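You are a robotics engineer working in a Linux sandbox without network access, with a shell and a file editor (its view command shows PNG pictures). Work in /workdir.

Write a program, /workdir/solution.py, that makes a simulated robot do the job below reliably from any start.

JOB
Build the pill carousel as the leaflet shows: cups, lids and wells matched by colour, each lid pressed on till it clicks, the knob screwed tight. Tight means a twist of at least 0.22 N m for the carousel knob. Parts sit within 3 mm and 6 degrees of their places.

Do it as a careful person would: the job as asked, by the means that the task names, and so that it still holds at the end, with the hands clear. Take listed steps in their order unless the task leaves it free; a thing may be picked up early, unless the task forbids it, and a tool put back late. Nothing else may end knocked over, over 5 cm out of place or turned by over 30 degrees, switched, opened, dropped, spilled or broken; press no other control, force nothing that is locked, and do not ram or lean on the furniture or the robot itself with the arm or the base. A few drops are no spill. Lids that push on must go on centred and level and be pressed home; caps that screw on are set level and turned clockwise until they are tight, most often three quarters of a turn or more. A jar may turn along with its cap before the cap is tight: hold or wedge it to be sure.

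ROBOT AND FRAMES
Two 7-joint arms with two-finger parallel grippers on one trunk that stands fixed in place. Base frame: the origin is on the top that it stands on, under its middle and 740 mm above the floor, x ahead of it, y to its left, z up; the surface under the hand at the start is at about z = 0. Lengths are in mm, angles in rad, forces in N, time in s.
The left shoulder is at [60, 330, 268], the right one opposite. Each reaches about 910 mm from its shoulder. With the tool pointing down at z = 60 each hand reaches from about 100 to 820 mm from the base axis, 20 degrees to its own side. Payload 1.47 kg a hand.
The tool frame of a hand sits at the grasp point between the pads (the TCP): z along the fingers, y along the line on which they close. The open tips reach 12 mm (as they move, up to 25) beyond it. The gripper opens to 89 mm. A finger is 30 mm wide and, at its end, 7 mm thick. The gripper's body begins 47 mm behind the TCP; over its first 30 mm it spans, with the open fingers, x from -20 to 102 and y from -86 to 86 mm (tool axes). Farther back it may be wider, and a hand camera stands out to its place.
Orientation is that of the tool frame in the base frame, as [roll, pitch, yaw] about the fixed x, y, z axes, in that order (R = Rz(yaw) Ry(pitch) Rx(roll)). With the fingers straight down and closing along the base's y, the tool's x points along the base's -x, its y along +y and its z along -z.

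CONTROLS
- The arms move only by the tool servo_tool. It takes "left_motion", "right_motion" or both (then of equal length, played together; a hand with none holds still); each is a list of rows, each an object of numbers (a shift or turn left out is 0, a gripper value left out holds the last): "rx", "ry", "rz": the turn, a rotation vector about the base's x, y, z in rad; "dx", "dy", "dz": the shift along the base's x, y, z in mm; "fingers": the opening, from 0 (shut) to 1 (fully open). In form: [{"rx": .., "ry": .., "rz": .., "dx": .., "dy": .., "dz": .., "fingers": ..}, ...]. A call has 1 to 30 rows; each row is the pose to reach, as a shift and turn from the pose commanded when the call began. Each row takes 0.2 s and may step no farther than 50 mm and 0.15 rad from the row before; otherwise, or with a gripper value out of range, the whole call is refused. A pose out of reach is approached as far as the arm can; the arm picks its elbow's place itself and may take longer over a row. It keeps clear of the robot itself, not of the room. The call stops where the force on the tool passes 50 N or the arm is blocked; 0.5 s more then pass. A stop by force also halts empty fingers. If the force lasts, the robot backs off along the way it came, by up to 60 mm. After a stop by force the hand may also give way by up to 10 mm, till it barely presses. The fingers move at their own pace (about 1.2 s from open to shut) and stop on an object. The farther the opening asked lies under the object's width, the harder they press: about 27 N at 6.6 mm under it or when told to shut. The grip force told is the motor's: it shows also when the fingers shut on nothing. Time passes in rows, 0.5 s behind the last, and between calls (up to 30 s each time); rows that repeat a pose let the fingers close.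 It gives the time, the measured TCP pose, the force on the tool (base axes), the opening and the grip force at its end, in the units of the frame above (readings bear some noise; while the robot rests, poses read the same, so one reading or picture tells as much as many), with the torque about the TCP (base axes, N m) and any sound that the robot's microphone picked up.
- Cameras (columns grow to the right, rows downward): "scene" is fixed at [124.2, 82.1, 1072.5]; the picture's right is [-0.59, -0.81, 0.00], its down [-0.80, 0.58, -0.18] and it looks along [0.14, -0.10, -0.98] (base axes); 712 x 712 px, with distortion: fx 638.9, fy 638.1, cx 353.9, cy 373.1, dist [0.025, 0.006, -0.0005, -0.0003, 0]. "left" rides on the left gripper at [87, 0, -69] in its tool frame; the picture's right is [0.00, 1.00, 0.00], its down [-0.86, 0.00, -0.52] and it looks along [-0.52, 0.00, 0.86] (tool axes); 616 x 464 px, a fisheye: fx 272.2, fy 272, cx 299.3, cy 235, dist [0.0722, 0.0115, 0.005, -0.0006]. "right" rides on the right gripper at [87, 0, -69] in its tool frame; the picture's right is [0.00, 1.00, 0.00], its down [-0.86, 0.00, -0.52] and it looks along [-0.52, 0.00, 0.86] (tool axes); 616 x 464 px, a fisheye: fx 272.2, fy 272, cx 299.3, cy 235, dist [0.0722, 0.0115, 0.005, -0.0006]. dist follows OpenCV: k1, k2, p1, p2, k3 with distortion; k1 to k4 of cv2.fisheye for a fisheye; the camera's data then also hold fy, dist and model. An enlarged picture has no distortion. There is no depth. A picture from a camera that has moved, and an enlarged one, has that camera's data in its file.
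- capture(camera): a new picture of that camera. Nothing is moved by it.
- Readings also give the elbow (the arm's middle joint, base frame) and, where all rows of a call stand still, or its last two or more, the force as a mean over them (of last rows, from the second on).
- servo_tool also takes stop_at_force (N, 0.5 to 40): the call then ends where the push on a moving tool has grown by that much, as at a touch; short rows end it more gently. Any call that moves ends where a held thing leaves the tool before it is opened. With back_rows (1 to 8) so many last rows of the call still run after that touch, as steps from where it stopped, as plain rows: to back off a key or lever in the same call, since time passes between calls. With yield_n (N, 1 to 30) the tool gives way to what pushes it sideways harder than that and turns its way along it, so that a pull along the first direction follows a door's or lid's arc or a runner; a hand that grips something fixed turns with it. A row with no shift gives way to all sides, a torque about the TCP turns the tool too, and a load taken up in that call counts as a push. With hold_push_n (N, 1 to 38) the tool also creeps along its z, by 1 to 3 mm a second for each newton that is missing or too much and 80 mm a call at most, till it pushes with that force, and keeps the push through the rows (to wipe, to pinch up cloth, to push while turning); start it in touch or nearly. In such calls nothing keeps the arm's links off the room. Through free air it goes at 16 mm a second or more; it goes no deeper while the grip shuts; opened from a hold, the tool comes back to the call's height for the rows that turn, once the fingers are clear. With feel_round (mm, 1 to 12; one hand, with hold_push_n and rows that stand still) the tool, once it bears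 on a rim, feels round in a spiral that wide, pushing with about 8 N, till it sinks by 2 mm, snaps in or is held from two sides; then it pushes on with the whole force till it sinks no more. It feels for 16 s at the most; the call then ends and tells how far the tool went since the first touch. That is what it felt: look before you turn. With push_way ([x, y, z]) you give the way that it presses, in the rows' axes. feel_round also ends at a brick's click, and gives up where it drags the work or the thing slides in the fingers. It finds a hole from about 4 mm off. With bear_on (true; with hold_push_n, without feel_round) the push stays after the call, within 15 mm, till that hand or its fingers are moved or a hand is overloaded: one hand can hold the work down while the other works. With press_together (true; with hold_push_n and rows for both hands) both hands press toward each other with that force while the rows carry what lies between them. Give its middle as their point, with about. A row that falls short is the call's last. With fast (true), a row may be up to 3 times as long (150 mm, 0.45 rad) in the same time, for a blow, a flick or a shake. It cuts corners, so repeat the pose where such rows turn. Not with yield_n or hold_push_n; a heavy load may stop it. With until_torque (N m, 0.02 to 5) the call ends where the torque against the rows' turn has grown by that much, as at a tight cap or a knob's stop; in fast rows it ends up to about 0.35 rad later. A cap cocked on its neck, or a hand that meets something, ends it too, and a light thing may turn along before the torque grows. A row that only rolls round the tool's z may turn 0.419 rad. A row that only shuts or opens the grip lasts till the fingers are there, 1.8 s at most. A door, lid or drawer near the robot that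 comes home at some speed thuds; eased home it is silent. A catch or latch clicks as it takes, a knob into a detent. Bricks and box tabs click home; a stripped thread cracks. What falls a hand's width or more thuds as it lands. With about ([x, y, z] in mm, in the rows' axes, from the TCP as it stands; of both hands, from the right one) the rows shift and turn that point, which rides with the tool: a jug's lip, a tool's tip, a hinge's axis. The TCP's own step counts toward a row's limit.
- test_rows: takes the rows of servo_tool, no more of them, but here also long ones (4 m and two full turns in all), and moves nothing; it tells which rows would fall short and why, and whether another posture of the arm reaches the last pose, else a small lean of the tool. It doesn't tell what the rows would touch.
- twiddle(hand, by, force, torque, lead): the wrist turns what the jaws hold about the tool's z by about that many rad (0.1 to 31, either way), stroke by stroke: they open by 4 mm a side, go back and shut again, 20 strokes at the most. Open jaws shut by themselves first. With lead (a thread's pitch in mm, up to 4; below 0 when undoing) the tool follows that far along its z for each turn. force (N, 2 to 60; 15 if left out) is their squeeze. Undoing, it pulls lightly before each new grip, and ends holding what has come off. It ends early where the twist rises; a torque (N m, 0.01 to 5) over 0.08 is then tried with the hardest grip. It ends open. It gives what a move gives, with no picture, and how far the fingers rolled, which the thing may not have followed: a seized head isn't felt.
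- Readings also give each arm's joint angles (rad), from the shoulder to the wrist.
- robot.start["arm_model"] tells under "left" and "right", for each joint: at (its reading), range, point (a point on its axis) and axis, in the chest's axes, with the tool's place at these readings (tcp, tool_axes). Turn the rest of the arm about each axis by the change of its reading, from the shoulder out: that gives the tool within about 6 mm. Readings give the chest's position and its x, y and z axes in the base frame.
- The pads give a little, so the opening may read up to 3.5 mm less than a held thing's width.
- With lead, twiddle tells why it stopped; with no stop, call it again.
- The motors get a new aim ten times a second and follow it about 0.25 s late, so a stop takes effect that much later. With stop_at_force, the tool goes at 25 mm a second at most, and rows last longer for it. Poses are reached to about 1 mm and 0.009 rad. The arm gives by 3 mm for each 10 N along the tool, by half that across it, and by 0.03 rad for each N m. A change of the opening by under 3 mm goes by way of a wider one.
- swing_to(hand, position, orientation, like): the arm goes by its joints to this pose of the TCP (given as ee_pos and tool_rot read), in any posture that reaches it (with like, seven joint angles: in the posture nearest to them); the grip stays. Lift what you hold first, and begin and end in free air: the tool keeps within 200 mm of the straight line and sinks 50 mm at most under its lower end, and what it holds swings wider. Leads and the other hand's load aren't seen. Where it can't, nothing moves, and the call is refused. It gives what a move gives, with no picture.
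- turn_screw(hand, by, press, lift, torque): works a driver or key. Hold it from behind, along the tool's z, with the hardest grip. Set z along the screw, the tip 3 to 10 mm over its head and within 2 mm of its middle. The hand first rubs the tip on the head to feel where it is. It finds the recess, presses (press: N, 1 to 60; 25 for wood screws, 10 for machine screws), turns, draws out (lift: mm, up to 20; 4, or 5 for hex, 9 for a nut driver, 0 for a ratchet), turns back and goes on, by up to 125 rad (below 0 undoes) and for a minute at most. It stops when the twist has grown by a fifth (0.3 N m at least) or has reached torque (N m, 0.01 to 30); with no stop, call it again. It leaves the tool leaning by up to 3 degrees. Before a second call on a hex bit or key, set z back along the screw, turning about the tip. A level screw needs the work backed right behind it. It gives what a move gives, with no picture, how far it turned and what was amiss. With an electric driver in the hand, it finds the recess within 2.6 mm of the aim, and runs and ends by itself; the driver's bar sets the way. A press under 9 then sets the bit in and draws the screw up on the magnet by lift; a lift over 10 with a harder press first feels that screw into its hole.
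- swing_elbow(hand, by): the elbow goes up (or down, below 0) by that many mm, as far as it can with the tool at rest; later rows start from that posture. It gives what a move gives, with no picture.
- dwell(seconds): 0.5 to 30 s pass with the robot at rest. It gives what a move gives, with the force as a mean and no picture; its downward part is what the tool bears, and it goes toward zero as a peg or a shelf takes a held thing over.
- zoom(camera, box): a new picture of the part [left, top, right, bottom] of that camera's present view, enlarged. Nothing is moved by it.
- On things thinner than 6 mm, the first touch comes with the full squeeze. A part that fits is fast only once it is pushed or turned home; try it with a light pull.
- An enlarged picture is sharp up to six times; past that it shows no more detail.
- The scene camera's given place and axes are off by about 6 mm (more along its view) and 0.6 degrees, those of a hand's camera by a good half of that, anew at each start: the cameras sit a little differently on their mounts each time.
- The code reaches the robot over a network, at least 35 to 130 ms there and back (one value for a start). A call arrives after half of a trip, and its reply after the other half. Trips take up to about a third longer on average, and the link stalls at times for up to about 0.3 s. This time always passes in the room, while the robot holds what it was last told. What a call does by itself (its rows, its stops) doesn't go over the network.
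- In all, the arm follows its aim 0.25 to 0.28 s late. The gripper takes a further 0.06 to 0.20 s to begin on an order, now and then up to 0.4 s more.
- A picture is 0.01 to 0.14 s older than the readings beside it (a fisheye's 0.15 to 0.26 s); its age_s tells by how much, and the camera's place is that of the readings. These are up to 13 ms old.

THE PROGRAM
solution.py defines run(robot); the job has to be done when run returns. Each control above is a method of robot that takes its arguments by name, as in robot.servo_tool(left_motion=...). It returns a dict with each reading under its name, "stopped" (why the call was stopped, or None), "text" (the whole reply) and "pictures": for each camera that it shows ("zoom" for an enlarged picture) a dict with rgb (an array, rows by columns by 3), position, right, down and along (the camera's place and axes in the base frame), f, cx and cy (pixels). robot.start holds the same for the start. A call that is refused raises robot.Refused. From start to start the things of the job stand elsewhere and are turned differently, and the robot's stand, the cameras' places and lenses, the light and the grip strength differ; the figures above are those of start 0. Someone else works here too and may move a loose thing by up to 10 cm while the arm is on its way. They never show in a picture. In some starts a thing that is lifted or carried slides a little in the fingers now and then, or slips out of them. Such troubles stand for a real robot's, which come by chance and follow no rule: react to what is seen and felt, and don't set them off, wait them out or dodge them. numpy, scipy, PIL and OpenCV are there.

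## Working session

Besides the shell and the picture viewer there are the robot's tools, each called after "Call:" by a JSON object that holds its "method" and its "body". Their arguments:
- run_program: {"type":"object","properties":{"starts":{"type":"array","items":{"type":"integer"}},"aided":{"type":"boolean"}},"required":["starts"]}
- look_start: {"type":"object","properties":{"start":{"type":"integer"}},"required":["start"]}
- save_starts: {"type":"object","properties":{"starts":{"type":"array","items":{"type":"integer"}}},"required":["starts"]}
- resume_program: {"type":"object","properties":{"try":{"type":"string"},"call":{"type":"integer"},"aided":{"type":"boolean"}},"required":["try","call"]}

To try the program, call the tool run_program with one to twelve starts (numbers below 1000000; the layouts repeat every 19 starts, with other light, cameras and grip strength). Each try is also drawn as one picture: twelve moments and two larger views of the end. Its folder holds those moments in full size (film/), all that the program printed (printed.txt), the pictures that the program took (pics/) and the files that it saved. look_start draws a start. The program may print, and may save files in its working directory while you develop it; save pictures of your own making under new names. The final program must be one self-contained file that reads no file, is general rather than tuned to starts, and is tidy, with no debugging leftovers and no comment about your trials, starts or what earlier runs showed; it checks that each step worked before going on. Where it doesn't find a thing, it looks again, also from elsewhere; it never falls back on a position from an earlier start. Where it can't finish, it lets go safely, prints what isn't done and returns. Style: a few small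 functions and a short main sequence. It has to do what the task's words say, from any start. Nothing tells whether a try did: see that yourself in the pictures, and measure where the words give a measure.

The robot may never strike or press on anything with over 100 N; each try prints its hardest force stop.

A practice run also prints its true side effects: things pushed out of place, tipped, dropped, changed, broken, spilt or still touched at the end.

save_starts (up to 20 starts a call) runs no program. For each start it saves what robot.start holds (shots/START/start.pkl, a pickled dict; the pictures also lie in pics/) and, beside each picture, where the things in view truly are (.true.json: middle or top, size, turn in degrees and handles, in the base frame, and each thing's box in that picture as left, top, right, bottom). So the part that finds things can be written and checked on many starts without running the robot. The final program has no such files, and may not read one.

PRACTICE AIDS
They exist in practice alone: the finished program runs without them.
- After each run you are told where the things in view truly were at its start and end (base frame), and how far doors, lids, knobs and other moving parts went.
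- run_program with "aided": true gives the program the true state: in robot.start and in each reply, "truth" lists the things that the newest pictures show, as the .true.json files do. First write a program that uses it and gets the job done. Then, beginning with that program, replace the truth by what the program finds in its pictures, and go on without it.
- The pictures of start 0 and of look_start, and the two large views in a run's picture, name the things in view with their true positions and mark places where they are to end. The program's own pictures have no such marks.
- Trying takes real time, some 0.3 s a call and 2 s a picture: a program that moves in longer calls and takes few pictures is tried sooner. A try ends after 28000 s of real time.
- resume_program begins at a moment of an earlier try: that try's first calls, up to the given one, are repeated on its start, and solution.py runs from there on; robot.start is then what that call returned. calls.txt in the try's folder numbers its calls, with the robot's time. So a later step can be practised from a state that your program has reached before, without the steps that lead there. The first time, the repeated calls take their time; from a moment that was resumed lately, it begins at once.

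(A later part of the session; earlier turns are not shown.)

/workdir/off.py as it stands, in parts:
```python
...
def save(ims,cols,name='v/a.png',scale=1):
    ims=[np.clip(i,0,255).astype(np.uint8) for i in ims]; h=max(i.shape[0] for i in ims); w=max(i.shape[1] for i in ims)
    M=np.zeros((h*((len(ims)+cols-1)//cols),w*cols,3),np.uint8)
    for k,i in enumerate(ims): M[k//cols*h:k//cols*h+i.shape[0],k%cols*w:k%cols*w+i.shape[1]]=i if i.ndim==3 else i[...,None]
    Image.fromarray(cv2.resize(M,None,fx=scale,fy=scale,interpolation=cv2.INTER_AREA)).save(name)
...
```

Call:
{"method": "run_program", "body": {"starts": [95,96,97,98,99,100,101,103,104,105,106,107], "aided": false}}

```text
start 95: the program ran to its end; ended at 1228 s after 514 calls; force stops 0; side effects: none; picture: runs/044_start95/film.png
truly, at the start (base frame, mm): carousel base middle [345.0, -71.0, 50.0], turned -92.0 degrees; red pill cup middle [139.0, 234.0, 21.0], turned 34.0 degrees; orange pill cup middle [453.0, 241.0, 21.0], turned 56.0 degrees; yellow pill cup middle [427.0, 150.0, 21.0], turned -79.0 degrees; green pill cup middle [333.0, 305.0, 21.0], turned 80.0 degrees; blue pill cup middle [303.0, 86.0, 21.0], turned -69.0 degrees; purple pill cup middle [187.0, 19.0, 21.0], turned -49.0 degrees; pink pill cup middle [339.0, 230.0, 21.0], turned -120.0 degrees; grey pill cup middle [205.0, 177.0, 21.0], turned -68.0 degrees; spacer sleeve middle [426.0, 72.0, 26.0], turned -103.0 degrees; carousel cover middle [651.0, 213.0, 13.0], turned 114.0 degrees; red cup lid middle [321.0, -248.0, 7.0], turned -90.0 degrees; orange cup lid middle [259.0, -318.0, 7.0], turned 105.0 degrees; yellow cup lid middle [387.0, -228.0, 7.0], turned -67.0 degrees; green cup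 lid middle [226.0, -246.0, 7.0], turned -155.0 degrees; blue cup lid middle [271.0, -391.0, 7.0], turned 24.0 degrees
truly, at the end (base frame, mm): carousel base middle [345.0, -71.0, 50.0], turned -92.0 degrees; red pill cup middle [277.0, -68.0, 35.0], turned -36.0 degrees; orange pill cup middle [299.0, -22.0, 35.0], turned 86.0 degrees; yellow pill cup middle [348.0, -2.0, 35.0], turned -76.0 degrees; green pill cup middle [395.0, -25.0, 35.0], turned 18.0 degrees; blue pill cup middle [413.0, -73.0, 35.0], turned -89.0 degrees; purple pill cup middle [392.0, -121.0, 35.0], turned 40.0 degrees; pink pill cup middle [342.0, -138.0, 35.0], turned -130.0 degrees; grey pill cup middle [296.0, -117.0, 35.0], turned -139.0 degrees; spacer sleeve middle [345.0, -71.0, 40.0], turned -115.0 degrees; carousel cover middle [345.0, -71.0, 78.0], turned 155.0 degrees; red cup lid middle [277.0, -68.0, 53.0], turned -31.0 degrees; orange cup lid middle [299.0, -22.0, 53.0], turned 132.0 degrees; yellow cup lid middle [348.0, -2.0, 53.0], turned -97.0 degrees; green cup lid middle [395.0, -25.0, 53.0], turned -126.0 degrees; blue cup lid middle [413.0, -73.0, 53.0], turned -67.0 degrees

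start 96: the program ran to its end; ended at 1033 s after 425 calls; force stops 0; side effects: none; picture: runs/044_start96/film.png
truly, at the start (base frame, mm): carousel base middle [336.0, 14.0, 50.0], turned -91.0 degrees; red pill cup middle [314.0, 416.0, 21.0], turned 5.0 degrees; orange pill cup middle [453.0, 194.0, 21.0], turned -136.0 degrees; yellow pill cup middle [374.0, 183.0, 21.0], turned 102.0 degrees; green pill cup middle [433.0, 282.0, 21.0], turned -89.0 degrees; blue pill cup middle [287.0, 282.0, 21.0], turned 142.0 degrees; purple pill cup middle [165.0, 107.0, 21.0], turned -95.0 degrees; pink pill cup middle [354.0, 321.0, 21.0], turned 122.0 degrees; grey pill cup middle [196.0, 269.0, 21.0], turned -165.0 degrees; spacer sleeve middle [397.0, 402.0, 26.0], turned -17.0 degrees; carousel cover middle [622.0, 268.0, 13.0], turned 35.0 degrees; red cup lid middle [325.0, -151.0, 7.0], turned -101.0 degrees; orange cup lid middle [368.0, -362.0, 7.0], turned 45.0 degrees; yellow cup lid middle [473.0, -212.0, 7.0], turned -145.0 degrees; green cup lid middle [155.0, -43.0, 7.0], turned 98.0 degrees; blue cup lid middle [210.0, -296.0, 7.0], turned -84.0 degrees
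truly, at the end (base frame, mm): carousel base middle [334.0, 14.0, 50.0], turned -92.0 degrees; red pill cup middle [266.0, 17.0, 35.0], turned -106.0 degrees; orange pill cup middle [287.0, 64.0, 35.0], turned -97.0 degrees; yellow pill cup middle [336.0, 82.0, 35.0], turned 102.0 degrees; green pill cup middle [384.0, 60.0, 35.0], turned -100.0 degrees; blue pill cup middle [402.0, 12.0, 35.0], turned 41.0 degrees; purple pill cup middle [381.0, -36.0, 35.0], turned -16.0 degrees; pink pill cup middle [332.0, -54.0, 35.0], turned 91.0 degrees; grey pill cup middle [284.0, -33.0, 35.0], turned -175.0 degrees; spacer sleeve middle [333.0, 14.0, 40.0], turned -17.0 degrees; carousel cover middle [334.0, 14.0, 78.0], turned 154.0 degrees; red cup lid middle [266.0, 17.0, 53.0], turned -52.0 degrees; orange cup lid middle [287.0, 64.0, 53.0], turned 105.0 degrees; yellow cup lid middle [336.0, 82.0, 53.0], turned -5.0 degrees; green cup lid middle [384.0, 60.0, 53.0], turned 137.0 degrees; blue cup lid middle [402.0, 12.0, 53.0], turned -66.0 degrees

start 97: the program ran to its end; ended at 1012 s after 422 calls; force stops 0; side effects: none; picture: runs/044_start97/film.png
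truly, at the start (base frame, mm): carousel base middle [370.0, -20.0, 50.0], turned -90.0 degrees; red pill cup middle [158.0, 244.0, 21.0], turned 133.0 degrees; orange pill cup middle [483.0, 196.0, 21.0], turned -141.0 degrees; yellow pill cup middle [400.0, 128.0, 21.0], turned 123.0 degrees; green pill cup middle [308.0, 363.0, 21.0], turned 80.0 degrees; blue pill cup middle [411.0, 240.0, 21.0], turned -42.0 degrees; purple pill cup middle [324.0, 195.0, 21.0], turned 176.0 degrees; pink pill cup middle [464.0, 354.0, 21.0], turned 73.0 degrees; grey pill cup middle [230.0, 167.0, 21.0], turned -57.0 degrees; spacer sleeve middle [506.0, 260.0, 26.0], turned 151.0 degrees; carousel cover middle [645.0, 210.0, 13.0], turned -99.0 degrees; red cup lid middle [336.0, -190.0, 7.0], turned -96.0 degrees; orange cup lid middle [349.0, -365.0, 7.0], turned 72.0 degrees; yellow cup lid middle [477.0, -261.0, 7.0], turned -169.0 degrees; green cup lid middle [258.0, -231.0, 7.0], turned -84.0 degrees; blue cup lid middle [274.0, -415.0, 7.0], turned -53.0 degrees
truly, at the end (base frame, mm): carousel base middle [369.0, -19.0, 50.0], turned -90.0 degrees; red pill cup middle [301.0, -19.0, 35.0], turned 73.0 degrees; orange pill cup middle [321.0, 29.0, 35.0], turned -122.0 degrees; yellow pill cup middle [369.0, 49.0, 35.0], turned 132.0 degrees; green pill cup middle [417.0, 28.0, 35.0], turned 49.0 degrees; blue pill cup middle [437.0, -19.0, 35.0], turned -103.0 degrees; purple pill cup middle [417.0, -67.0, 35.0], turned -135.0 degrees; pink pill cup middle [368.0, -87.0, 35.0], turned 132.0 degrees; grey pill cup middle [321.0, -67.0, 35.0], turned -87.0 degrees; spacer sleeve middle [369.0, -19.0, 40.0], turned 110.0 degrees; carousel cover middle [369.0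, -19.0, 78.0], turned 157.0 degrees; red cup lid middle [301.0, -19.0, 53.0], turned -46.0 degrees; orange cup lid middle [321.0, 29.0, 53.0], turned 131.0 degrees; yellow cup lid middle [369.0, 49.0, 53.0], turned 150.0 degrees; green cup lid middle [417.0, 28.0, 53.0], turned -75.0 degrees; blue cup lid middle [437.0, -19.0, 53.0], turned 26.0 degrees

start 98: the program ran to its end; ended at 1095 s after 458 calls; force stops 0; side effects: none; picture: runs/044_start98/film.png
truly, at the start (base frame, mm): carousel base middle [360.0, -63.0, 50.0], turned -88.0 degrees; red pill cup middle [238.0, 236.0, 21.0], turned -1.0 degrees; orange pill cup middle [441.0, 118.0, 21.0], turned -146.0 degrees; yellow pill cup middle [352.0, 91.0, 21.0], turned 137.0 degrees; green pill cup middle [453.0, 267.0, 21.0], turned -168.0 degrees; blue pill cup middle [331.0, 152.0, 21.0], turned -70.0 degrees; purple pill cup middle [173.0, -28.0, 21.0], turned -82.0 degrees; pink pill cup middle [413.0, 189.0, 21.0], turned 17.0 degrees; grey pill cup middle [240.0, 112.0, 21.0], turned -171.0 degrees; spacer sleeve middle [99.0, 45.0, 26.0], turned 3.0 degrees; carousel cover middle [643.0, 156.0, 13.0], turned 44.0 degrees; red cup lid middle [312.0, -210.0, 7.0], turned -86.0 degrees; orange cup lid middle [377.0, -388.0, 7.0], turned -79.0 degrees; yellow cup lid middle [516.0, -240.0, 7.0], turned -93.0 degrees; green cup lid middle [187.0, -171.0, 7.0], turned 54.0 degrees; blue cup lid middle [118.0, -439.0, 7.0], turned -44.0 degrees
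truly, at the end (base frame, mm): carousel base middle [359.0, -63.0, 50.0], turned -88.0 degrees; red pill cup middle [291.0, -66.0, 35.0], turned -50.0 degrees; orange pill cup middle [309.0, -17.0, 35.0], turned -95.0 degrees; yellow pill cup middle [357.0, 4.0, 35.0], turned 156.0 degrees; green pill cup middle [405.0, -14.0, 35.0], turned -169.0 degrees; blue pill cup middle [427.0, -62.0, 35.0], turned -113.0 degrees; purple pill cup middle [408.0, -110.0, 35.0], turned 7.0 degrees; pink pill cup middle [361.0, -131.0, 35.0], turned 18.0 degrees; grey pill cup middle [313.0, -113.0, 35.0], turned 169.0 degrees; spacer sleeve middle [359.0, -64.0, 40.0], turned 13.0 degrees; carousel cover middle [358.0, -64.0, 78.0], turned 159.0 degrees; red cup lid middle [291.0, -66.0, 53.0], turned -37.0 degrees; orange cup lid middle [309.0, -17.0, 53.0], turned -29.0 degrees; yellow cup lid middle [357.0, 4.0, 53.0], turned -73.0 degrees; green cup lid middle [405.0, -14.0, 53.0], turned 23.0 degrees; blue cup lid middle [427.0, -62.0, 53.0], turned 95.0 degrees

start 99: the program ran to its end; ended at 1362 s after 566 calls; force stops 0; side effects: none; picture: runs/044_start99/film.png
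truly, at the start (base frame, mm): carousel base middle [381.0, 36.0, 50.0], turned -91.0 degrees; red pill cup middle [147.0, 409.0, 21.0], turned 29.0 degrees; orange pill cup middle [462.0, 232.0, 21.0], turned 86.0 degrees; yellow pill cup middle [292.0, 194.0, 21.0], turned -107.0 degrees; green pill cup middle [403.0, 336.0, 21.0], turned -36.0 degrees; blue pill cup middle [387.0, 265.0, 21.0], turned -96.0 degrees; purple pill cup middle [226.0, 152.0, 21.0], turned -121.0 degrees; pink pill cup middle [305.0, 387.0, 21.0], turned -21.0 degrees; grey pill cup middle [185.0, 302.0, 21.0], turned -153.0 degrees; spacer sleeve middle [470.0, 421.0, 26.0], turned 118.0 degrees; carousel cover middle [641.0, 288.0, 13.0], turned 46.0 degrees; red cup lid middle [356.0, -127.0, 7.0], turned -122.0 degrees; orange cup lid middle [334.0, -319.0, 7.0], turned 117.0 degrees; yellow cup lid middle [450.0, -197.0, 7.0], turned -103.0 degrees; green cup lid middle [162.0, -49.0, 7.0], turned -167.0 degrees; blue cup lid middle [189.0, -351.0, 7.0], turned 149.0 degrees
truly, at the end (base frame, mm): carousel base middle [378.0, 37.0, 50.0], turned -91.0 degrees; red pill cup middle [310.0, 37.0, 35.0], turned -121.0 degrees; orange pill cup middle [331.0, 86.0, 35.0], turned 124.0 degrees; yellow pill cup middle [379.0, 105.0, 35.0], turned -97.0 degrees; green pill cup middle [427.0, 84.0, 35.0], turned -56.0 degrees; blue pill cup middle [446.0, 36.0, 35.0], turned 169.0 degrees; purple pill cup middle [425.0, -11.0, 35.0], turned -3.0 degrees; pink pill cup middle [377.0, -31.0, 35.0], turned -51.0 degrees; grey pill cup middle [329.0, -11.0, 35.0], turned 148.0 degrees; spacer sleeve middle [378.0, 37.0, 40.0], turned 138.0 degrees; carousel cover middle [378.0, 37.0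, 78.0], turned 156.0 degrees; red cup lid middle [310.0, 37.0, 53.0], turned -72.0 degrees; orange cup lid middle [331.0, 86.0, 53.0], turned 167.0 degrees; yellow cup lid middle [379.0, 105.0, 53.0], turned -47.0 degrees; green cup lid middle [427.0, 84.0, 53.0], turned -126.0 degrees; blue cup lid middle [446.0, 36.0, 53.0], turned -140.0 degrees

start 100: the program ran to its end; ended at 1039 s after 424 calls; force stops 0; side effects: none; picture: runs/044_start100/film.png
truly, at the start (base frame, mm): carousel base middle [340.0, -83.0, 50.0], turned -89.0 degrees; red pill cup middle [119.0, 150.0, 21.0], turned 36.0 degrees; orange pill cup middle [426.0, 190.0, 21.0], turned 24.0 degrees; yellow pill cup middle [322.0, 101.0, 21.0], turned -137.0 degrees; green pill cup middle [358.0, 219.0, 21.0], turned 173.0 degrees; blue pill cup middle [312.0, 164.0, 21.0], turned -90.0 degrees; purple pill cup middle [154.0, 80.0, 21.0], turned -172.0 degrees; pink pill cup middle [274.0, 238.0, 21.0], turned -119.0 degrees; grey pill cup middle [209.0, 174.0, 21.0], turned -44.0 degrees; spacer sleeve middle [377.0, 115.0, 26.0], turned 80.0 degrees; carousel cover middle [603.0, 153.0, 13.0], turned 42.0 degrees; red cup lid middle [184.0, -138.0, 7.0], turned -79.0 degrees; orange cup lid middle [299.0, -433.0, 7.0], turned 21.0 degrees; yellow cup lid middle [371.0, -320.0, 7.0], turned 42.0 degrees; green cup lid middle [202.0, -236.0, 7.0], turned -102.0 degrees; blue cup lid middle [156.0, -401.0, 7.0], turned -84.0 degrees
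truly, at the end (base frame, mm): carousel base middle [340.0, -83.0, 50.0], turned -88.0 degrees; red pill cup middle [273.0, -85.0, 35.0], turned -5.0 degrees; orange pill cup middle [291.0, -36.0, 35.0], turned 65.0 degrees; yellow pill cup middle [339.0, -14.0, 35.0], turned -27.0 degrees; green pill cup middle [387.0, -34.0, 35.0], turned 124.0 degrees; blue pill cup middle [409.0, -81.0, 35.0], turned -130.0 degrees; purple pill cup middle [391.0, -129.0, 35.0], turned -82.0 degrees; pink pill cup middle [343.0, -151.0, 35.0], turned -118.0 degrees; grey pill cup middle [294.0, -132.0, 35.0], turned -14.0 degrees; spacer sleeve middle [341.0, -83.0, 40.0], turned 72.0 degrees; carousel cover middle [341.0, -83.0, 78.0], turned 159.0 degrees; red cup lid middle [273.0, -85.0, 53.0], turned -78.0 degrees; orange cup lid middle [291.0, -36.0, 53.0], turned 81.0 degrees; yellow cup lid middle [339.0, -14.0, 53.0], turned 53.0 degrees; green cup lid middle [387.0, -34.0, 53.0], turned -71.0 degrees; blue cup lid middle [409.0, -81.0, 53.0], turned 27.0 degrees

start 101: the program ran to its end; ended at 1006 s after 435 calls; force stops 0; side effects: none; picture: runs/044_start101/film.png
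truly, at the start (base frame, mm): carousel base middle [376.0, 31.0, 50.0], turned -91.0 degrees; red pill cup middle [239.0, 291.0, 21.0], turned 132.0 degrees; orange pill cup middle [436.0, 234.0, 21.0], turned -132.0 degrees; yellow pill cup middle [366.0, 185.0, 21.0], turned -85.0 degrees; green pill cup middle [426.0, 297.0, 21.0], turned -4.0 degrees; blue pill cup middle [357.0, 270.0, 21.0], turned -73.0 degrees; purple pill cup middle [285.0, 196.0, 21.0], turned -91.0 degrees; pink pill cup middle [268.0, 375.0, 21.0], turned -73.0 degrees; grey pill cup middle [196.0, 163.0, 21.0], turned 105.0 degrees; spacer sleeve middle [212.0, 46.0, 26.0], turned 13.0 degrees; carousel cover middle [623.0, 262.0, 13.0], turned -63.0 degrees; red cup lid middle [353.0, -134.0, 7.0], turned -82.0 degrees; orange cup lid middle [349.0, -287.0, 7.0], turned -103.0 degrees; yellow cup lid middle [489.0, -197.0, 7.0], turned -101.0 degrees; green cup lid middle [154.0, -67.0, 7.0], turned -165.0 degrees; blue cup lid middle [273.0, -331.0, 7.0], turned -71.0 degrees
truly, at the end (base frame, mm): carousel base middle [375.0, 33.0, 50.0], turned -91.0 degrees; red pill cup middle [307.0, 34.0, 35.0], turned 122.0 degrees; orange pill cup middle [328.0, 82.0, 35.0], turned -103.0 degrees; yellow pill cup middle [376.0, 101.0, 35.0], turned -85.0 degrees; green pill cup middle [423.0, 80.0, 35.0], turned -43.0 degrees; blue pill cup middle [443.0, 32.0, 35.0], turned -173.0 degrees; purple pill cup middle [423.0, -16.0, 35.0], turned -40.0 degrees; pink pill cup middle [374.0, -35.0, 35.0], turned -113.0 degrees; grey pill cup middle [327.0, -14.0, 35.0], turned 135.0 degrees; spacer sleeve middle [375.0, 33.0, 40.0], turned 34.0 degrees; carousel cover middle [375.0, 33.0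, 78.0], turned 157.0 degrees; red cup lid middle [307.0, 34.0, 53.0], turned -32.0 degrees; orange cup lid middle [328.0, 82.0, 53.0], turned 70.0 degrees; yellow cup lid middle [376.0, 101.0, 53.0], turned -61.0 degrees; green cup lid middle [423.0, 80.0, 53.0], turned -125.0 degrees; blue cup lid middle [443.0, 32.0, 53.0], turned -81.0 degrees

start 103: the program ran to its end; ended at 1086 s after 462 calls; force stops 0; side effects: none; picture: runs/044_start103/film.png
truly, at the start (base frame, mm): carousel base middle [359.0, -112.0, 50.0], turned -79.0 degrees; red pill cup middle [296.0, 187.0, 21.0], turned 130.0 degrees; orange pill cup middle [415.0, 115.0, 21.0], turned -111.0 degrees; yellow pill cup middle [445.0, 58.0, 21.0], turned 91.0 degrees; green pill cup middle [399.0, 177.0, 21.0], turned 40.0 degrees; blue pill cup middle [347.0, 82.0, 21.0], turned -103.0 degrees; purple pill cup middle [173.0, -79.0, 21.0], turned 118.0 degrees; pink pill cup middle [442.0, 238.0, 21.0], turned 156.0 degrees; grey pill cup middle [163.0, 124.0, 21.0], turned 157.0 degrees; spacer sleeve middle [223.0, 225.0, 26.0], turned 69.0 degrees; carousel cover middle [598.0, 147.0, 13.0], turned -12.0 degrees; red cup lid middle [344.0, -295.0, 7.0], turned -91.0 degrees; orange cup lid middle [462.0, -522.0, 7.0], turned -39.0 degrees; yellow cup lid middle [404.0, -406.0, 7.0], turned -101.0 degrees; green cup lid middle [137.0, -219.0, 7.0], turned 144.0 degrees; blue cup lid middle [299.0, -449.0, 7.0], turned -75.0 degrees
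truly, at the end (base frame, mm): carousel base middle [359.0, -112.0, 50.0], turned -80.0 degrees; red pill cup middle [293.0, -125.0, 35.0], turned 61.0 degrees; orange pill cup middle [303.0, -73.0, 35.0], turned -51.0 degrees; yellow pill cup middle [347.0, -45.0, 35.0], turned 120.0 degrees; green pill cup middle [398.0, -56.0, 35.0], turned 10.0 degrees; blue pill cup middle [427.0, -100.0, 35.0], turned -45.0 degrees; purple pill cup middle [416.0, -151.0, 35.0], turned 77.0 degrees; pink pill cup middle [372.0, -180.0, 35.0], turned 5.0 degrees; grey pill cup middle [321.0, -168.0, 35.0], turned -154.0 degrees; spacer sleeve middle [359.0, -112.0, 40.0], turned 59.0 degrees; carousel cover middle [359.0, -112.0, 78.0], turned 168.0 degrees; red cup lid middle [293.0, -125.0, 53.0], turned -82.0 degrees; orange cup lid middle [303.0, -73.0, 53.0], turned 30.0 degrees; yellow cup lid middle [347.0, -45.0, 53.0], turned -72.0 degrees; green cup lid middle [398.0, -56.0, 53.0], turned 36.0 degrees; blue cup lid middle [427.0, -100.0, 53.0], turned -83.0 degrees

start 104: the program ran to its end; ended at 1215 s after 500 calls; force stops 0; side effects: none; picture: runs/044_start104/film.png
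truly, at the start (base frame, mm): carousel base middle [341.0, -178.0, 50.0], turned -92.0 degrees; red pill cup middle [131.0, 78.0, 21.0], turned 33.0 degrees; orange pill cup middle [452.0, 26.0, 21.0], turned -10.0 degrees; yellow pill cup middle [320.0, 0.0, 21.0], turned -24.0 degrees; green pill cup middle [461.0, 129.0, 21.0], turned -95.0 degrees; blue pill cup middle [434.0, -32.0, 21.0], turned -80.0 degrees; purple pill cup middle [193.0, -92.0, 21.0], turned -151.0 degrees; pink pill cup middle [350.0, 164.0, 21.0], turned -137.0 degrees; grey pill cup middle [356.0, 85.0, 21.0], turned -40.0 degrees; spacer sleeve middle [531.0, -135.0, 26.0], turned -66.0 degrees; carousel cover middle [643.0, 72.0, 13.0], turned 21.0 degrees; red cup lid middle [337.0, -327.0, 7.0], turned -93.0 degrees; orange cup lid middle [231.0, -400.0, 7.0], turned -69.0 degrees; yellow cup lid middle [411.0, -423.0, 7.0], turned -128.0 degrees; green cup lid middle [275.0, -335.0, 7.0], turned -90.0 degrees; blue cup lid middle [136.0, -431.0, 7.0], turned 139.0 degrees
truly, at the end (base frame, mm): carousel base middle [341.0, -179.0, 50.0], turned -93.0 degrees; red pill cup middle [273.0, -176.0, 35.0], turned 23.0 degrees; orange pill cup middle [294.0, -129.0, 35.0], turned -31.0 degrees; yellow pill cup middle [344.0, -110.0, 35.0], turned -106.0 degrees; green pill cup middle [391.0, -132.0, 35.0], turned -159.0 degrees; blue pill cup middle [409.0, -182.0, 35.0], turned -51.0 degrees; purple pill cup middle [387.0, -229.0, 35.0], turned 169.0 degrees; pink pill cup middle [338.0, -246.0, 35.0], turned 152.0 degrees; grey pill cup middle [291.0, -224.0, 35.0], turned 11.0 degrees; spacer sleeve middle [341.0, -178.0, 40.0], turned -86.0 degrees; carousel cover middle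 [341.0, -179.0, 78.0], turned 155.0 degrees; red cup lid middle [273.0, -176.0, 53.0], turned -74.0 degrees; orange cup lid middle [294.0, -129.0, 53.0], turned 1.0 degrees; yellow cup lid middle [344.0, -110.0, 53.0], turned -128.0 degrees; green cup lid middle [391.0, -132.0, 53.0], turned -120.0 degrees; blue cup lid middle [409.0, -182.0, 53.0], turned -87.0 degrees

start 105: the program ran to its end; ended at 1037 s after 434 calls; force stops 0; side effects: none; picture: runs/044_start105/film.png
truly, at the start (base frame, mm): carousel base middle [259.0, -37.0, 50.0], turned -88.0 degrees; red pill cup middle [88.0, 197.0, 21.0], turned -87.0 degrees; orange pill cup middle [385.0, 248.0, 21.0], turned 138.0 degrees; yellow pill cup middle [434.0, 33.0, 21.0], turned -72.0 degrees; green pill cup middle [380.0, 335.0, 21.0], turned -54.0 degrees; blue pill cup middle [380.0, 137.0, 21.0], turned -107.0 degrees; purple pill cup middle [256.0, 151.0, 21.0], turned -9.0 degrees; pink pill cup middle [249.0, 247.0, 21.0], turned 78.0 degrees; grey pill cup middle [317.0, 184.0, 21.0], turned 106.0 degrees; spacer sleeve middle [194.0, 129.0, 26.0], turned -116.0 degrees; carousel cover middle [560.0, 236.0, 13.0], turned -43.0 degrees; red cup lid middle [329.0, -190.0, 7.0], turned -75.0 degrees; orange cup lid middle [318.0, -353.0, 7.0], turned -106.0 degrees; yellow cup lid middle [386.0, -258.0, 7.0], turned 173.0 degrees; green cup lid middle [214.0, -219.0, 7.0], turned -92.0 degrees; blue cup lid middle [175.0, -362.0, 7.0], turned -73.0 degrees
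truly, at the end (base frame, mm): carousel base middle [260.0, -38.0, 50.0], turned -88.0 degrees; red pill cup middle [192.0, -39.0, 35.0], turned -107.0 degrees; orange pill cup middle [211.0, 9.0, 35.0], turned 166.0 degrees; yellow pill cup middle [259.0, 31.0, 35.0], turned -52.0 degrees; green pill cup middle [307.0, 11.0, 35.0], turned -106.0 degrees; blue pill cup middle [329.0, -36.0, 35.0], turned -147.0 degrees; purple pill cup middle [310.0, -85.0, 35.0], turned 51.0 degrees; pink pill cup middle [262.0, -106.0, 35.0], turned 128.0 degrees; grey pill cup middle [213.0, -87.0, 35.0], turned 66.0 degrees; spacer sleeve middle [261.0, -37.0, 40.0], turned -137.0 degrees; carousel cover middle [260.0, -38.0, 78.0], turned 158.0 degrees; red cup lid middle [192.0, -39.0, 53.0], turned -25.0 degrees; orange cup lid middle [211.0, 9.0, 53.0], turned -56.0 degrees; yellow cup lid middle [259.0, 31.0, 53.0], turned 175.0 degrees; green cup lid middle [307.0, 11.0, 53.0], turned -113.0 degrees; blue cup lid middle [329.0, -36.0, 53.0], turned 36.0 degrees

start 106: the program ran to its end; ended at 999 s after 421 calls; force stops 0; side effects: none; picture: runs/044_start106/film.png
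truly, at the start (base frame, mm): carousel base middle [351.0, 34.0, 50.0], turned -92.0 degrees; red pill cup middle [237.0, 373.0, 21.0], turned 60.0 degrees; orange pill cup middle [330.0, 321.0, 21.0], turned -114.0 degrees; yellow pill cup middle [202.0, 117.0, 21.0], turned -60.0 degrees; green pill cup middle [384.0, 228.0, 21.0], turned -127.0 degrees; blue pill cup middle [410.0, 290.0, 21.0], turned 76.0 degrees; purple pill cup middle [191.0, 235.0, 21.0], turned 37.0 degrees; pink pill cup middle [393.0, 366.0, 21.0], turned 87.0 degrees; grey pill cup middle [285.0, 197.0, 21.0], turned 134.0 degrees; spacer sleeve middle [519.0, 60.0, 26.0], turned 109.0 degrees; carousel cover middle [560.0, 301.0, 13.0], turned -100.0 degrees; red cup lid middle [352.0, -127.0, 7.0], turned 114.0 degrees; orange cup lid middle [336.0, -306.0, 7.0], turned -99.0 degrees; yellow cup lid middle [519.0, -173.0, 7.0], turned 89.0 degrees; green cup lid middle [192.0, -19.0, 7.0], turned -117.0 degrees; blue cup lid middle [256.0, -268.0, 7.0], turned -124.0 degrees
truly, at the end (base frame, mm): carousel base middle [351.0, 35.0, 50.0], turned -92.0 degrees; red pill cup middle [283.0, 37.0, 35.0], turned -70.0 degrees; orange pill cup middle [304.0, 85.0, 35.0], turned -92.0 degrees; yellow pill cup middle [352.0, 103.0, 35.0], turned -29.0 degrees; green pill cup middle [400.0, 82.0, 35.0], turned -166.0 degrees; blue pill cup middle [419.0, 33.0, 35.0], turned -24.0 degrees; purple pill cup middle [398.0, -15.0, 35.0], turned 98.0 degrees; pink pill cup middle [349.0, -32.0, 35.0], turned 49.0 degrees; grey pill cup middle [301.0, -11.0, 35.0], turned 95.0 degrees; spacer sleeve middle [351.0, 35.0, 40.0], turned 100.0 degrees; carousel cover middle [350.0, 36.0, 78.0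], turned 155.0 degrees; red cup lid middle [283.0, 37.0, 53.0], turned 154.0 degrees; orange cup lid middle [304.0, 85.0, 53.0], turned -57.0 degrees; yellow cup lid middle [352.0, 103.0, 53.0], turned 140.0 degrees; green cup lid middle [400.0, 82.0, 53.0], turned -86.0 degrees; blue cup lid middle [419.0, 33.0, 53.0], turned -153.0 degrees

start 107: the program ran to its end; ended at 1014 s after 423 calls; force stops 0; side effects: none; picture: runs/044_start107/film.png
truly, at the start (base frame, mm): carousel base middle [317.0, -178.0, 50.0], turned -92.0 degrees; red pill cup middle [401.0, 108.0, 21.0], turned -163.0 degrees; orange pill cup middle [465.0, 0.0, 21.0], turned 1.0 degrees; yellow pill cup middle [391.0, 42.0, 21.0], turned 11.0 degrees; green pill cup middle [506.0, 133.0, 21.0], turned 102.0 degrees; blue pill cup middle [326.0, 161.0, 21.0], turned 99.0 degrees; purple pill cup middle [205.0, -19.0, 21.0], turned 95.0 degrees; pink pill cup middle [503.0, 196.0, 21.0], turned -93.0 degrees; grey pill cup middle [282.0, 89.0, 21.0], turned -153.0 degrees; spacer sleeve middle [229.0, 167.0, 26.0], turned -172.0 degrees; carousel cover middle [653.0, 74.0, 13.0], turned -103.0 degrees; red cup lid middle [392.0, -330.0, 7.0], turned -81.0 degrees; orange cup lid middle [390.0, -557.0, 7.0], turned -9.0 degrees; yellow cup lid middle [517.0, -425.0, 7.0], turned -89.0 degrees; green cup lid middle [253.0, -331.0, 7.0], turned -101.0 degrees; blue cup lid middle [184.0, -415.0, 7.0], turned -51.0 degrees
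truly, at the end (base frame, mm): carousel base middle [316.0, -178.0, 50.0], turned -92.0 degrees; red pill cup middle [249.0, -175.0, 35.0], turned 108.0 degrees; orange pill cup middle [269.0, -129.0, 35.0], turned 62.0 degrees; yellow pill cup middle [318.0, -109.0, 35.0], turned 21.0 degrees; green pill cup middle [366.0, -130.0, 35.0], turned 83.0 degrees; blue pill cup middle [384.0, -180.0, 35.0], turned 110.0 degrees; purple pill cup middle [364.0, -227.0, 35.0], turned 45.0 degrees; pink pill cup middle [315.0, -245.0, 35.0], turned -173.0 degrees; grey pill cup middle [267.0, -224.0, 35.0], turned -172.0 degrees; spacer sleeve middle [317.0, -177.0, 40.0], turned 149.0 degrees; carousel cover middle [317.0, -177.0, 78.0], turned 156.0 degrees; red cup lid middle [249.0, -175.0, 53.0], turned 0.0 degrees; orange cup lid middle [269.0, -129.0, 53.0], turned 72.0 degrees; yellow cup lid middle [318.0, -109.0, 53.0], turned 41.0 degrees; green cup lid middle [366.0, -130.0, 53.0], turned -140.0 degrees; blue cup lid middle [384.0, -180.0, 53.0], turned 59.0 degrees
```

```bash
cd /workdir && cp solution.py old/solution_final11.py && for d in $(ls -d runs/044_start* | sort -V); do echo "== $d printed:[$(cat $d/printed.txt)]"; done; ls runs/044_start99 runs/044_start99/film; sed -n 1,6p runs/044_start99/calls.txt | cut -c1-300; tail -30 runs/044_start99/calls.txt | cut -c1-260
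```

```text
== runs/044_start95 printed:[]
== runs/044_start96 printed:[]
== runs/044_start97 printed:[]
== runs/044_start98 printed:[]
== runs/044_start99 printed:[]
== runs/044_start100 printed:[]
== runs/044_start101 printed:[]
== runs/044_start103 printed:[]
== runs/044_start104 printed:[]
== runs/044_start105 printed:[]
== runs/044_start106 printed:[]
== runs/044_start107 printed:[]
runs/044_start99:
calls.txt
film
film.png
pics
printed.txt
solution.py

runs/044_start99/film:
00_0s.png
01_46s.png
02_98s.png
03_140s.png
04_203s.png
05_292s.png
06_461s.png
07_642s.png
08_857s.png
09_1003s.png
10_1173s.png
11_1362s.png
1 3.7 s swing_to
2 7.4 s swing_to
3 9.7 s swing_to
4 10.8 s dwell
5 10.8 s capture
6 13.5 s swing_to
535 1132.4 s zoom
536 1137.1 s swing_to
537 1142.7 s servo_tool
538 1143.7 s dwell
539 1143.8 s zoom
540 1146.5 s servo_tool
541 1148.0 s servo_tool
542 1149.4 s servo_tool
543 1151.5 s servo_tool
544 1154.2 s swing_to
545 1155.3 s dwell
546 1155.4 s zoom
547 1155.7 s zoom
548 1157.5 s servo_tool
549 1160.2 s servo_tool
550 1163.5 s servo_tool
551 1165.7 s swing_to
552 1167.0 s servo_tool
553 1171.6 s servo_tool
554 1172.7 s servo_tool
555 1175.0 s servo_tool
556 1239.5 s twiddle
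557 1303.7 s twiddle
558 1339.5 s twiddle
559 1352.1 s twiddle
560 1354.1 s servo_tool
561 1356.2 s swing_to
562 1357.8 s servo_tool
563 1358.9 s servo_tool
564 1361.7 s swing_to
```

View /workdir/runs/044_start99/film.png

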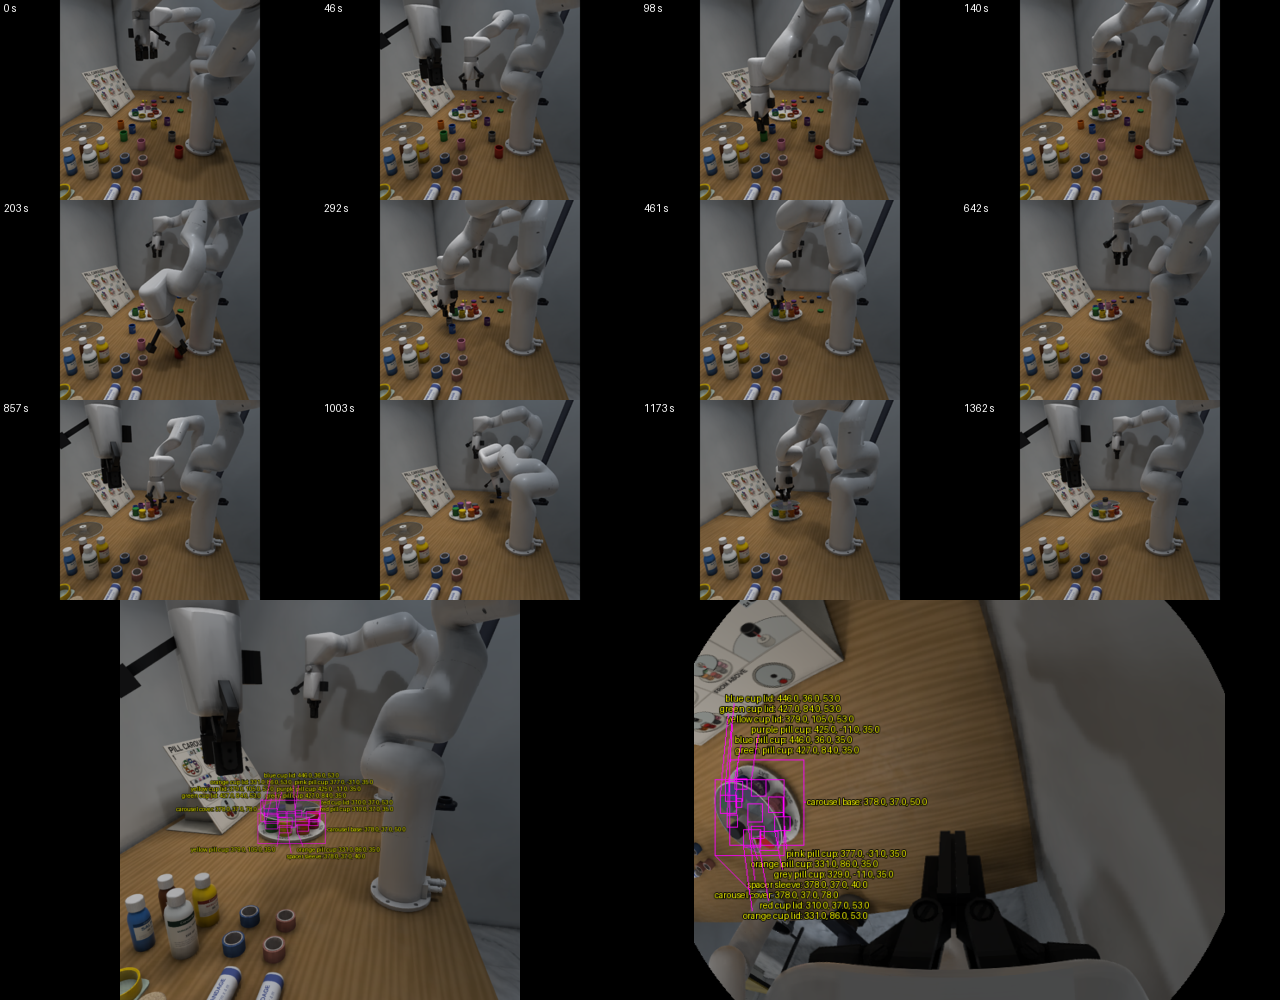

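```bash
cd /workdir && ls runs/044_start99/pics | tail -12; for d in $(ls -d runs/044_start* | sort -V); do echo "$d $(grep twiddle $d/calls.txt | awk '{printf "%s ", $2}') | $(ls $d/pics/*.png | wc -l) pics"; done; python - <<'E'
from PIL import Image
import glob
for f in sorted(glob.glob('/workdir/runs/044_start99/film/*'))[-1:]+sorted(glob.glob('/workdir/runs/044_start99/pics/*.png'))[-4:]:
    print(f, Image.open(f).size)
E
```

```text
584_zoom.json
584_zoom.png
585_zoom.json
585_zoom.png
591_zoom.json
591_zoom.png
595_zoom.json
595_zoom.png
602_zoom.json
602_zoom.png
603_zoom.json
603_zoom.png
runs/044_start95 1106.9 1169.7 1205.4 1217.8  | 110 pics
runs/044_start96 916.1 978.3 1015.5 1021.9  | 91 pics
runs/044_start97 888.3 951.6 987.0 1001.0  | 91 pics
runs/044_start98 972.0 1035.9 1071.2 1083.5  | 98 pics
runs/044_start99 1239.5 1303.7 1339.5 1352.1  | 117 pics
runs/044_start100 917.5 982.3 1017.2 1029.7  | 91 pics
runs/044_start101 885.5 949.1 984.4 998.7  | 96 pics
runs/044_start103 979.0 1042.1 1067.6 1074.1  | 100 pics
runs/044_start104 1095.5 1160.9 1186.5 1200.4  | 104 pics
runs/044_start105 923.9 986.7 1012.2 1025.8  | 92 pics
runs/044_start106 874.8 937.8 975.2 987.3  | 91 pics
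runs/044_start107 902.2 966.4 991.5 1004.1  | 90 pics
/workdir/runs/044_start99/film/11_1362s.png (640, 400)
/workdir/runs/044_start99/pics/591_zoom.png (616, 616)
/workdir/runs/044_start99/pics/595_zoom.png (616, 616)
/workdir/runs/044_start99/pics/602_zoom.png (616, 616)
/workdir/runs/044_start99/pics/603_zoom.png (616, 616)
```

```bash
cd /workdir && cat > endmont.py <<'E'
import sys, glob, re
from PIL import Image, ImageDraw
pre=sys.argv[1]
ds=sorted(glob.glob(f'/workdir/runs/{pre}_start*'),key=lambda d:int(d.split('start')[-1]))
S=380
im=Image.new('RGB',(4*S,((len(ds)+3)//4)*S))
for i,d in enumerate(ds):
    f=sorted(glob.glob(d+'/pics/*.png'),key=lambda f:int(f.split('/')[-1].split('_')[0]))[-2]
    t=Image.open(f).convert('RGB').resize((S,S),Image.LANCZOS)
    ImageDraw.Draw(t).text((4,4),d.split('_')[-1],fill=(255,255,0))
    im.paste(t,((i%4)*S,(i//4)*S))
im.save(f'/workdir/v/end_{pre}.png')
im=Image.new('RGB',(4*S,((len(ds)+3)//4)*S))
for i,d in enumerate(ds):
    f=sorted(glob.glob(d+'/film/*.png'))[-1]
    t=Image.open(f).convert('RGB')
    t=t.crop((120,0,520,400)).resize((S,S),Image.LANCZOS)
    ImageDraw.Draw(t).text((4,4),d.split('_')[-1],fill=(255,255,0))
    im.paste(t,((i%4)*S,(i//4)*S))
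im.save(f'/workdir/v/fin_{pre}.png')
E
python endmont.py 044 && ls v/end_044.png v/fin_044.png
```

```text
v/end_044.png
v/fin_044.png
```

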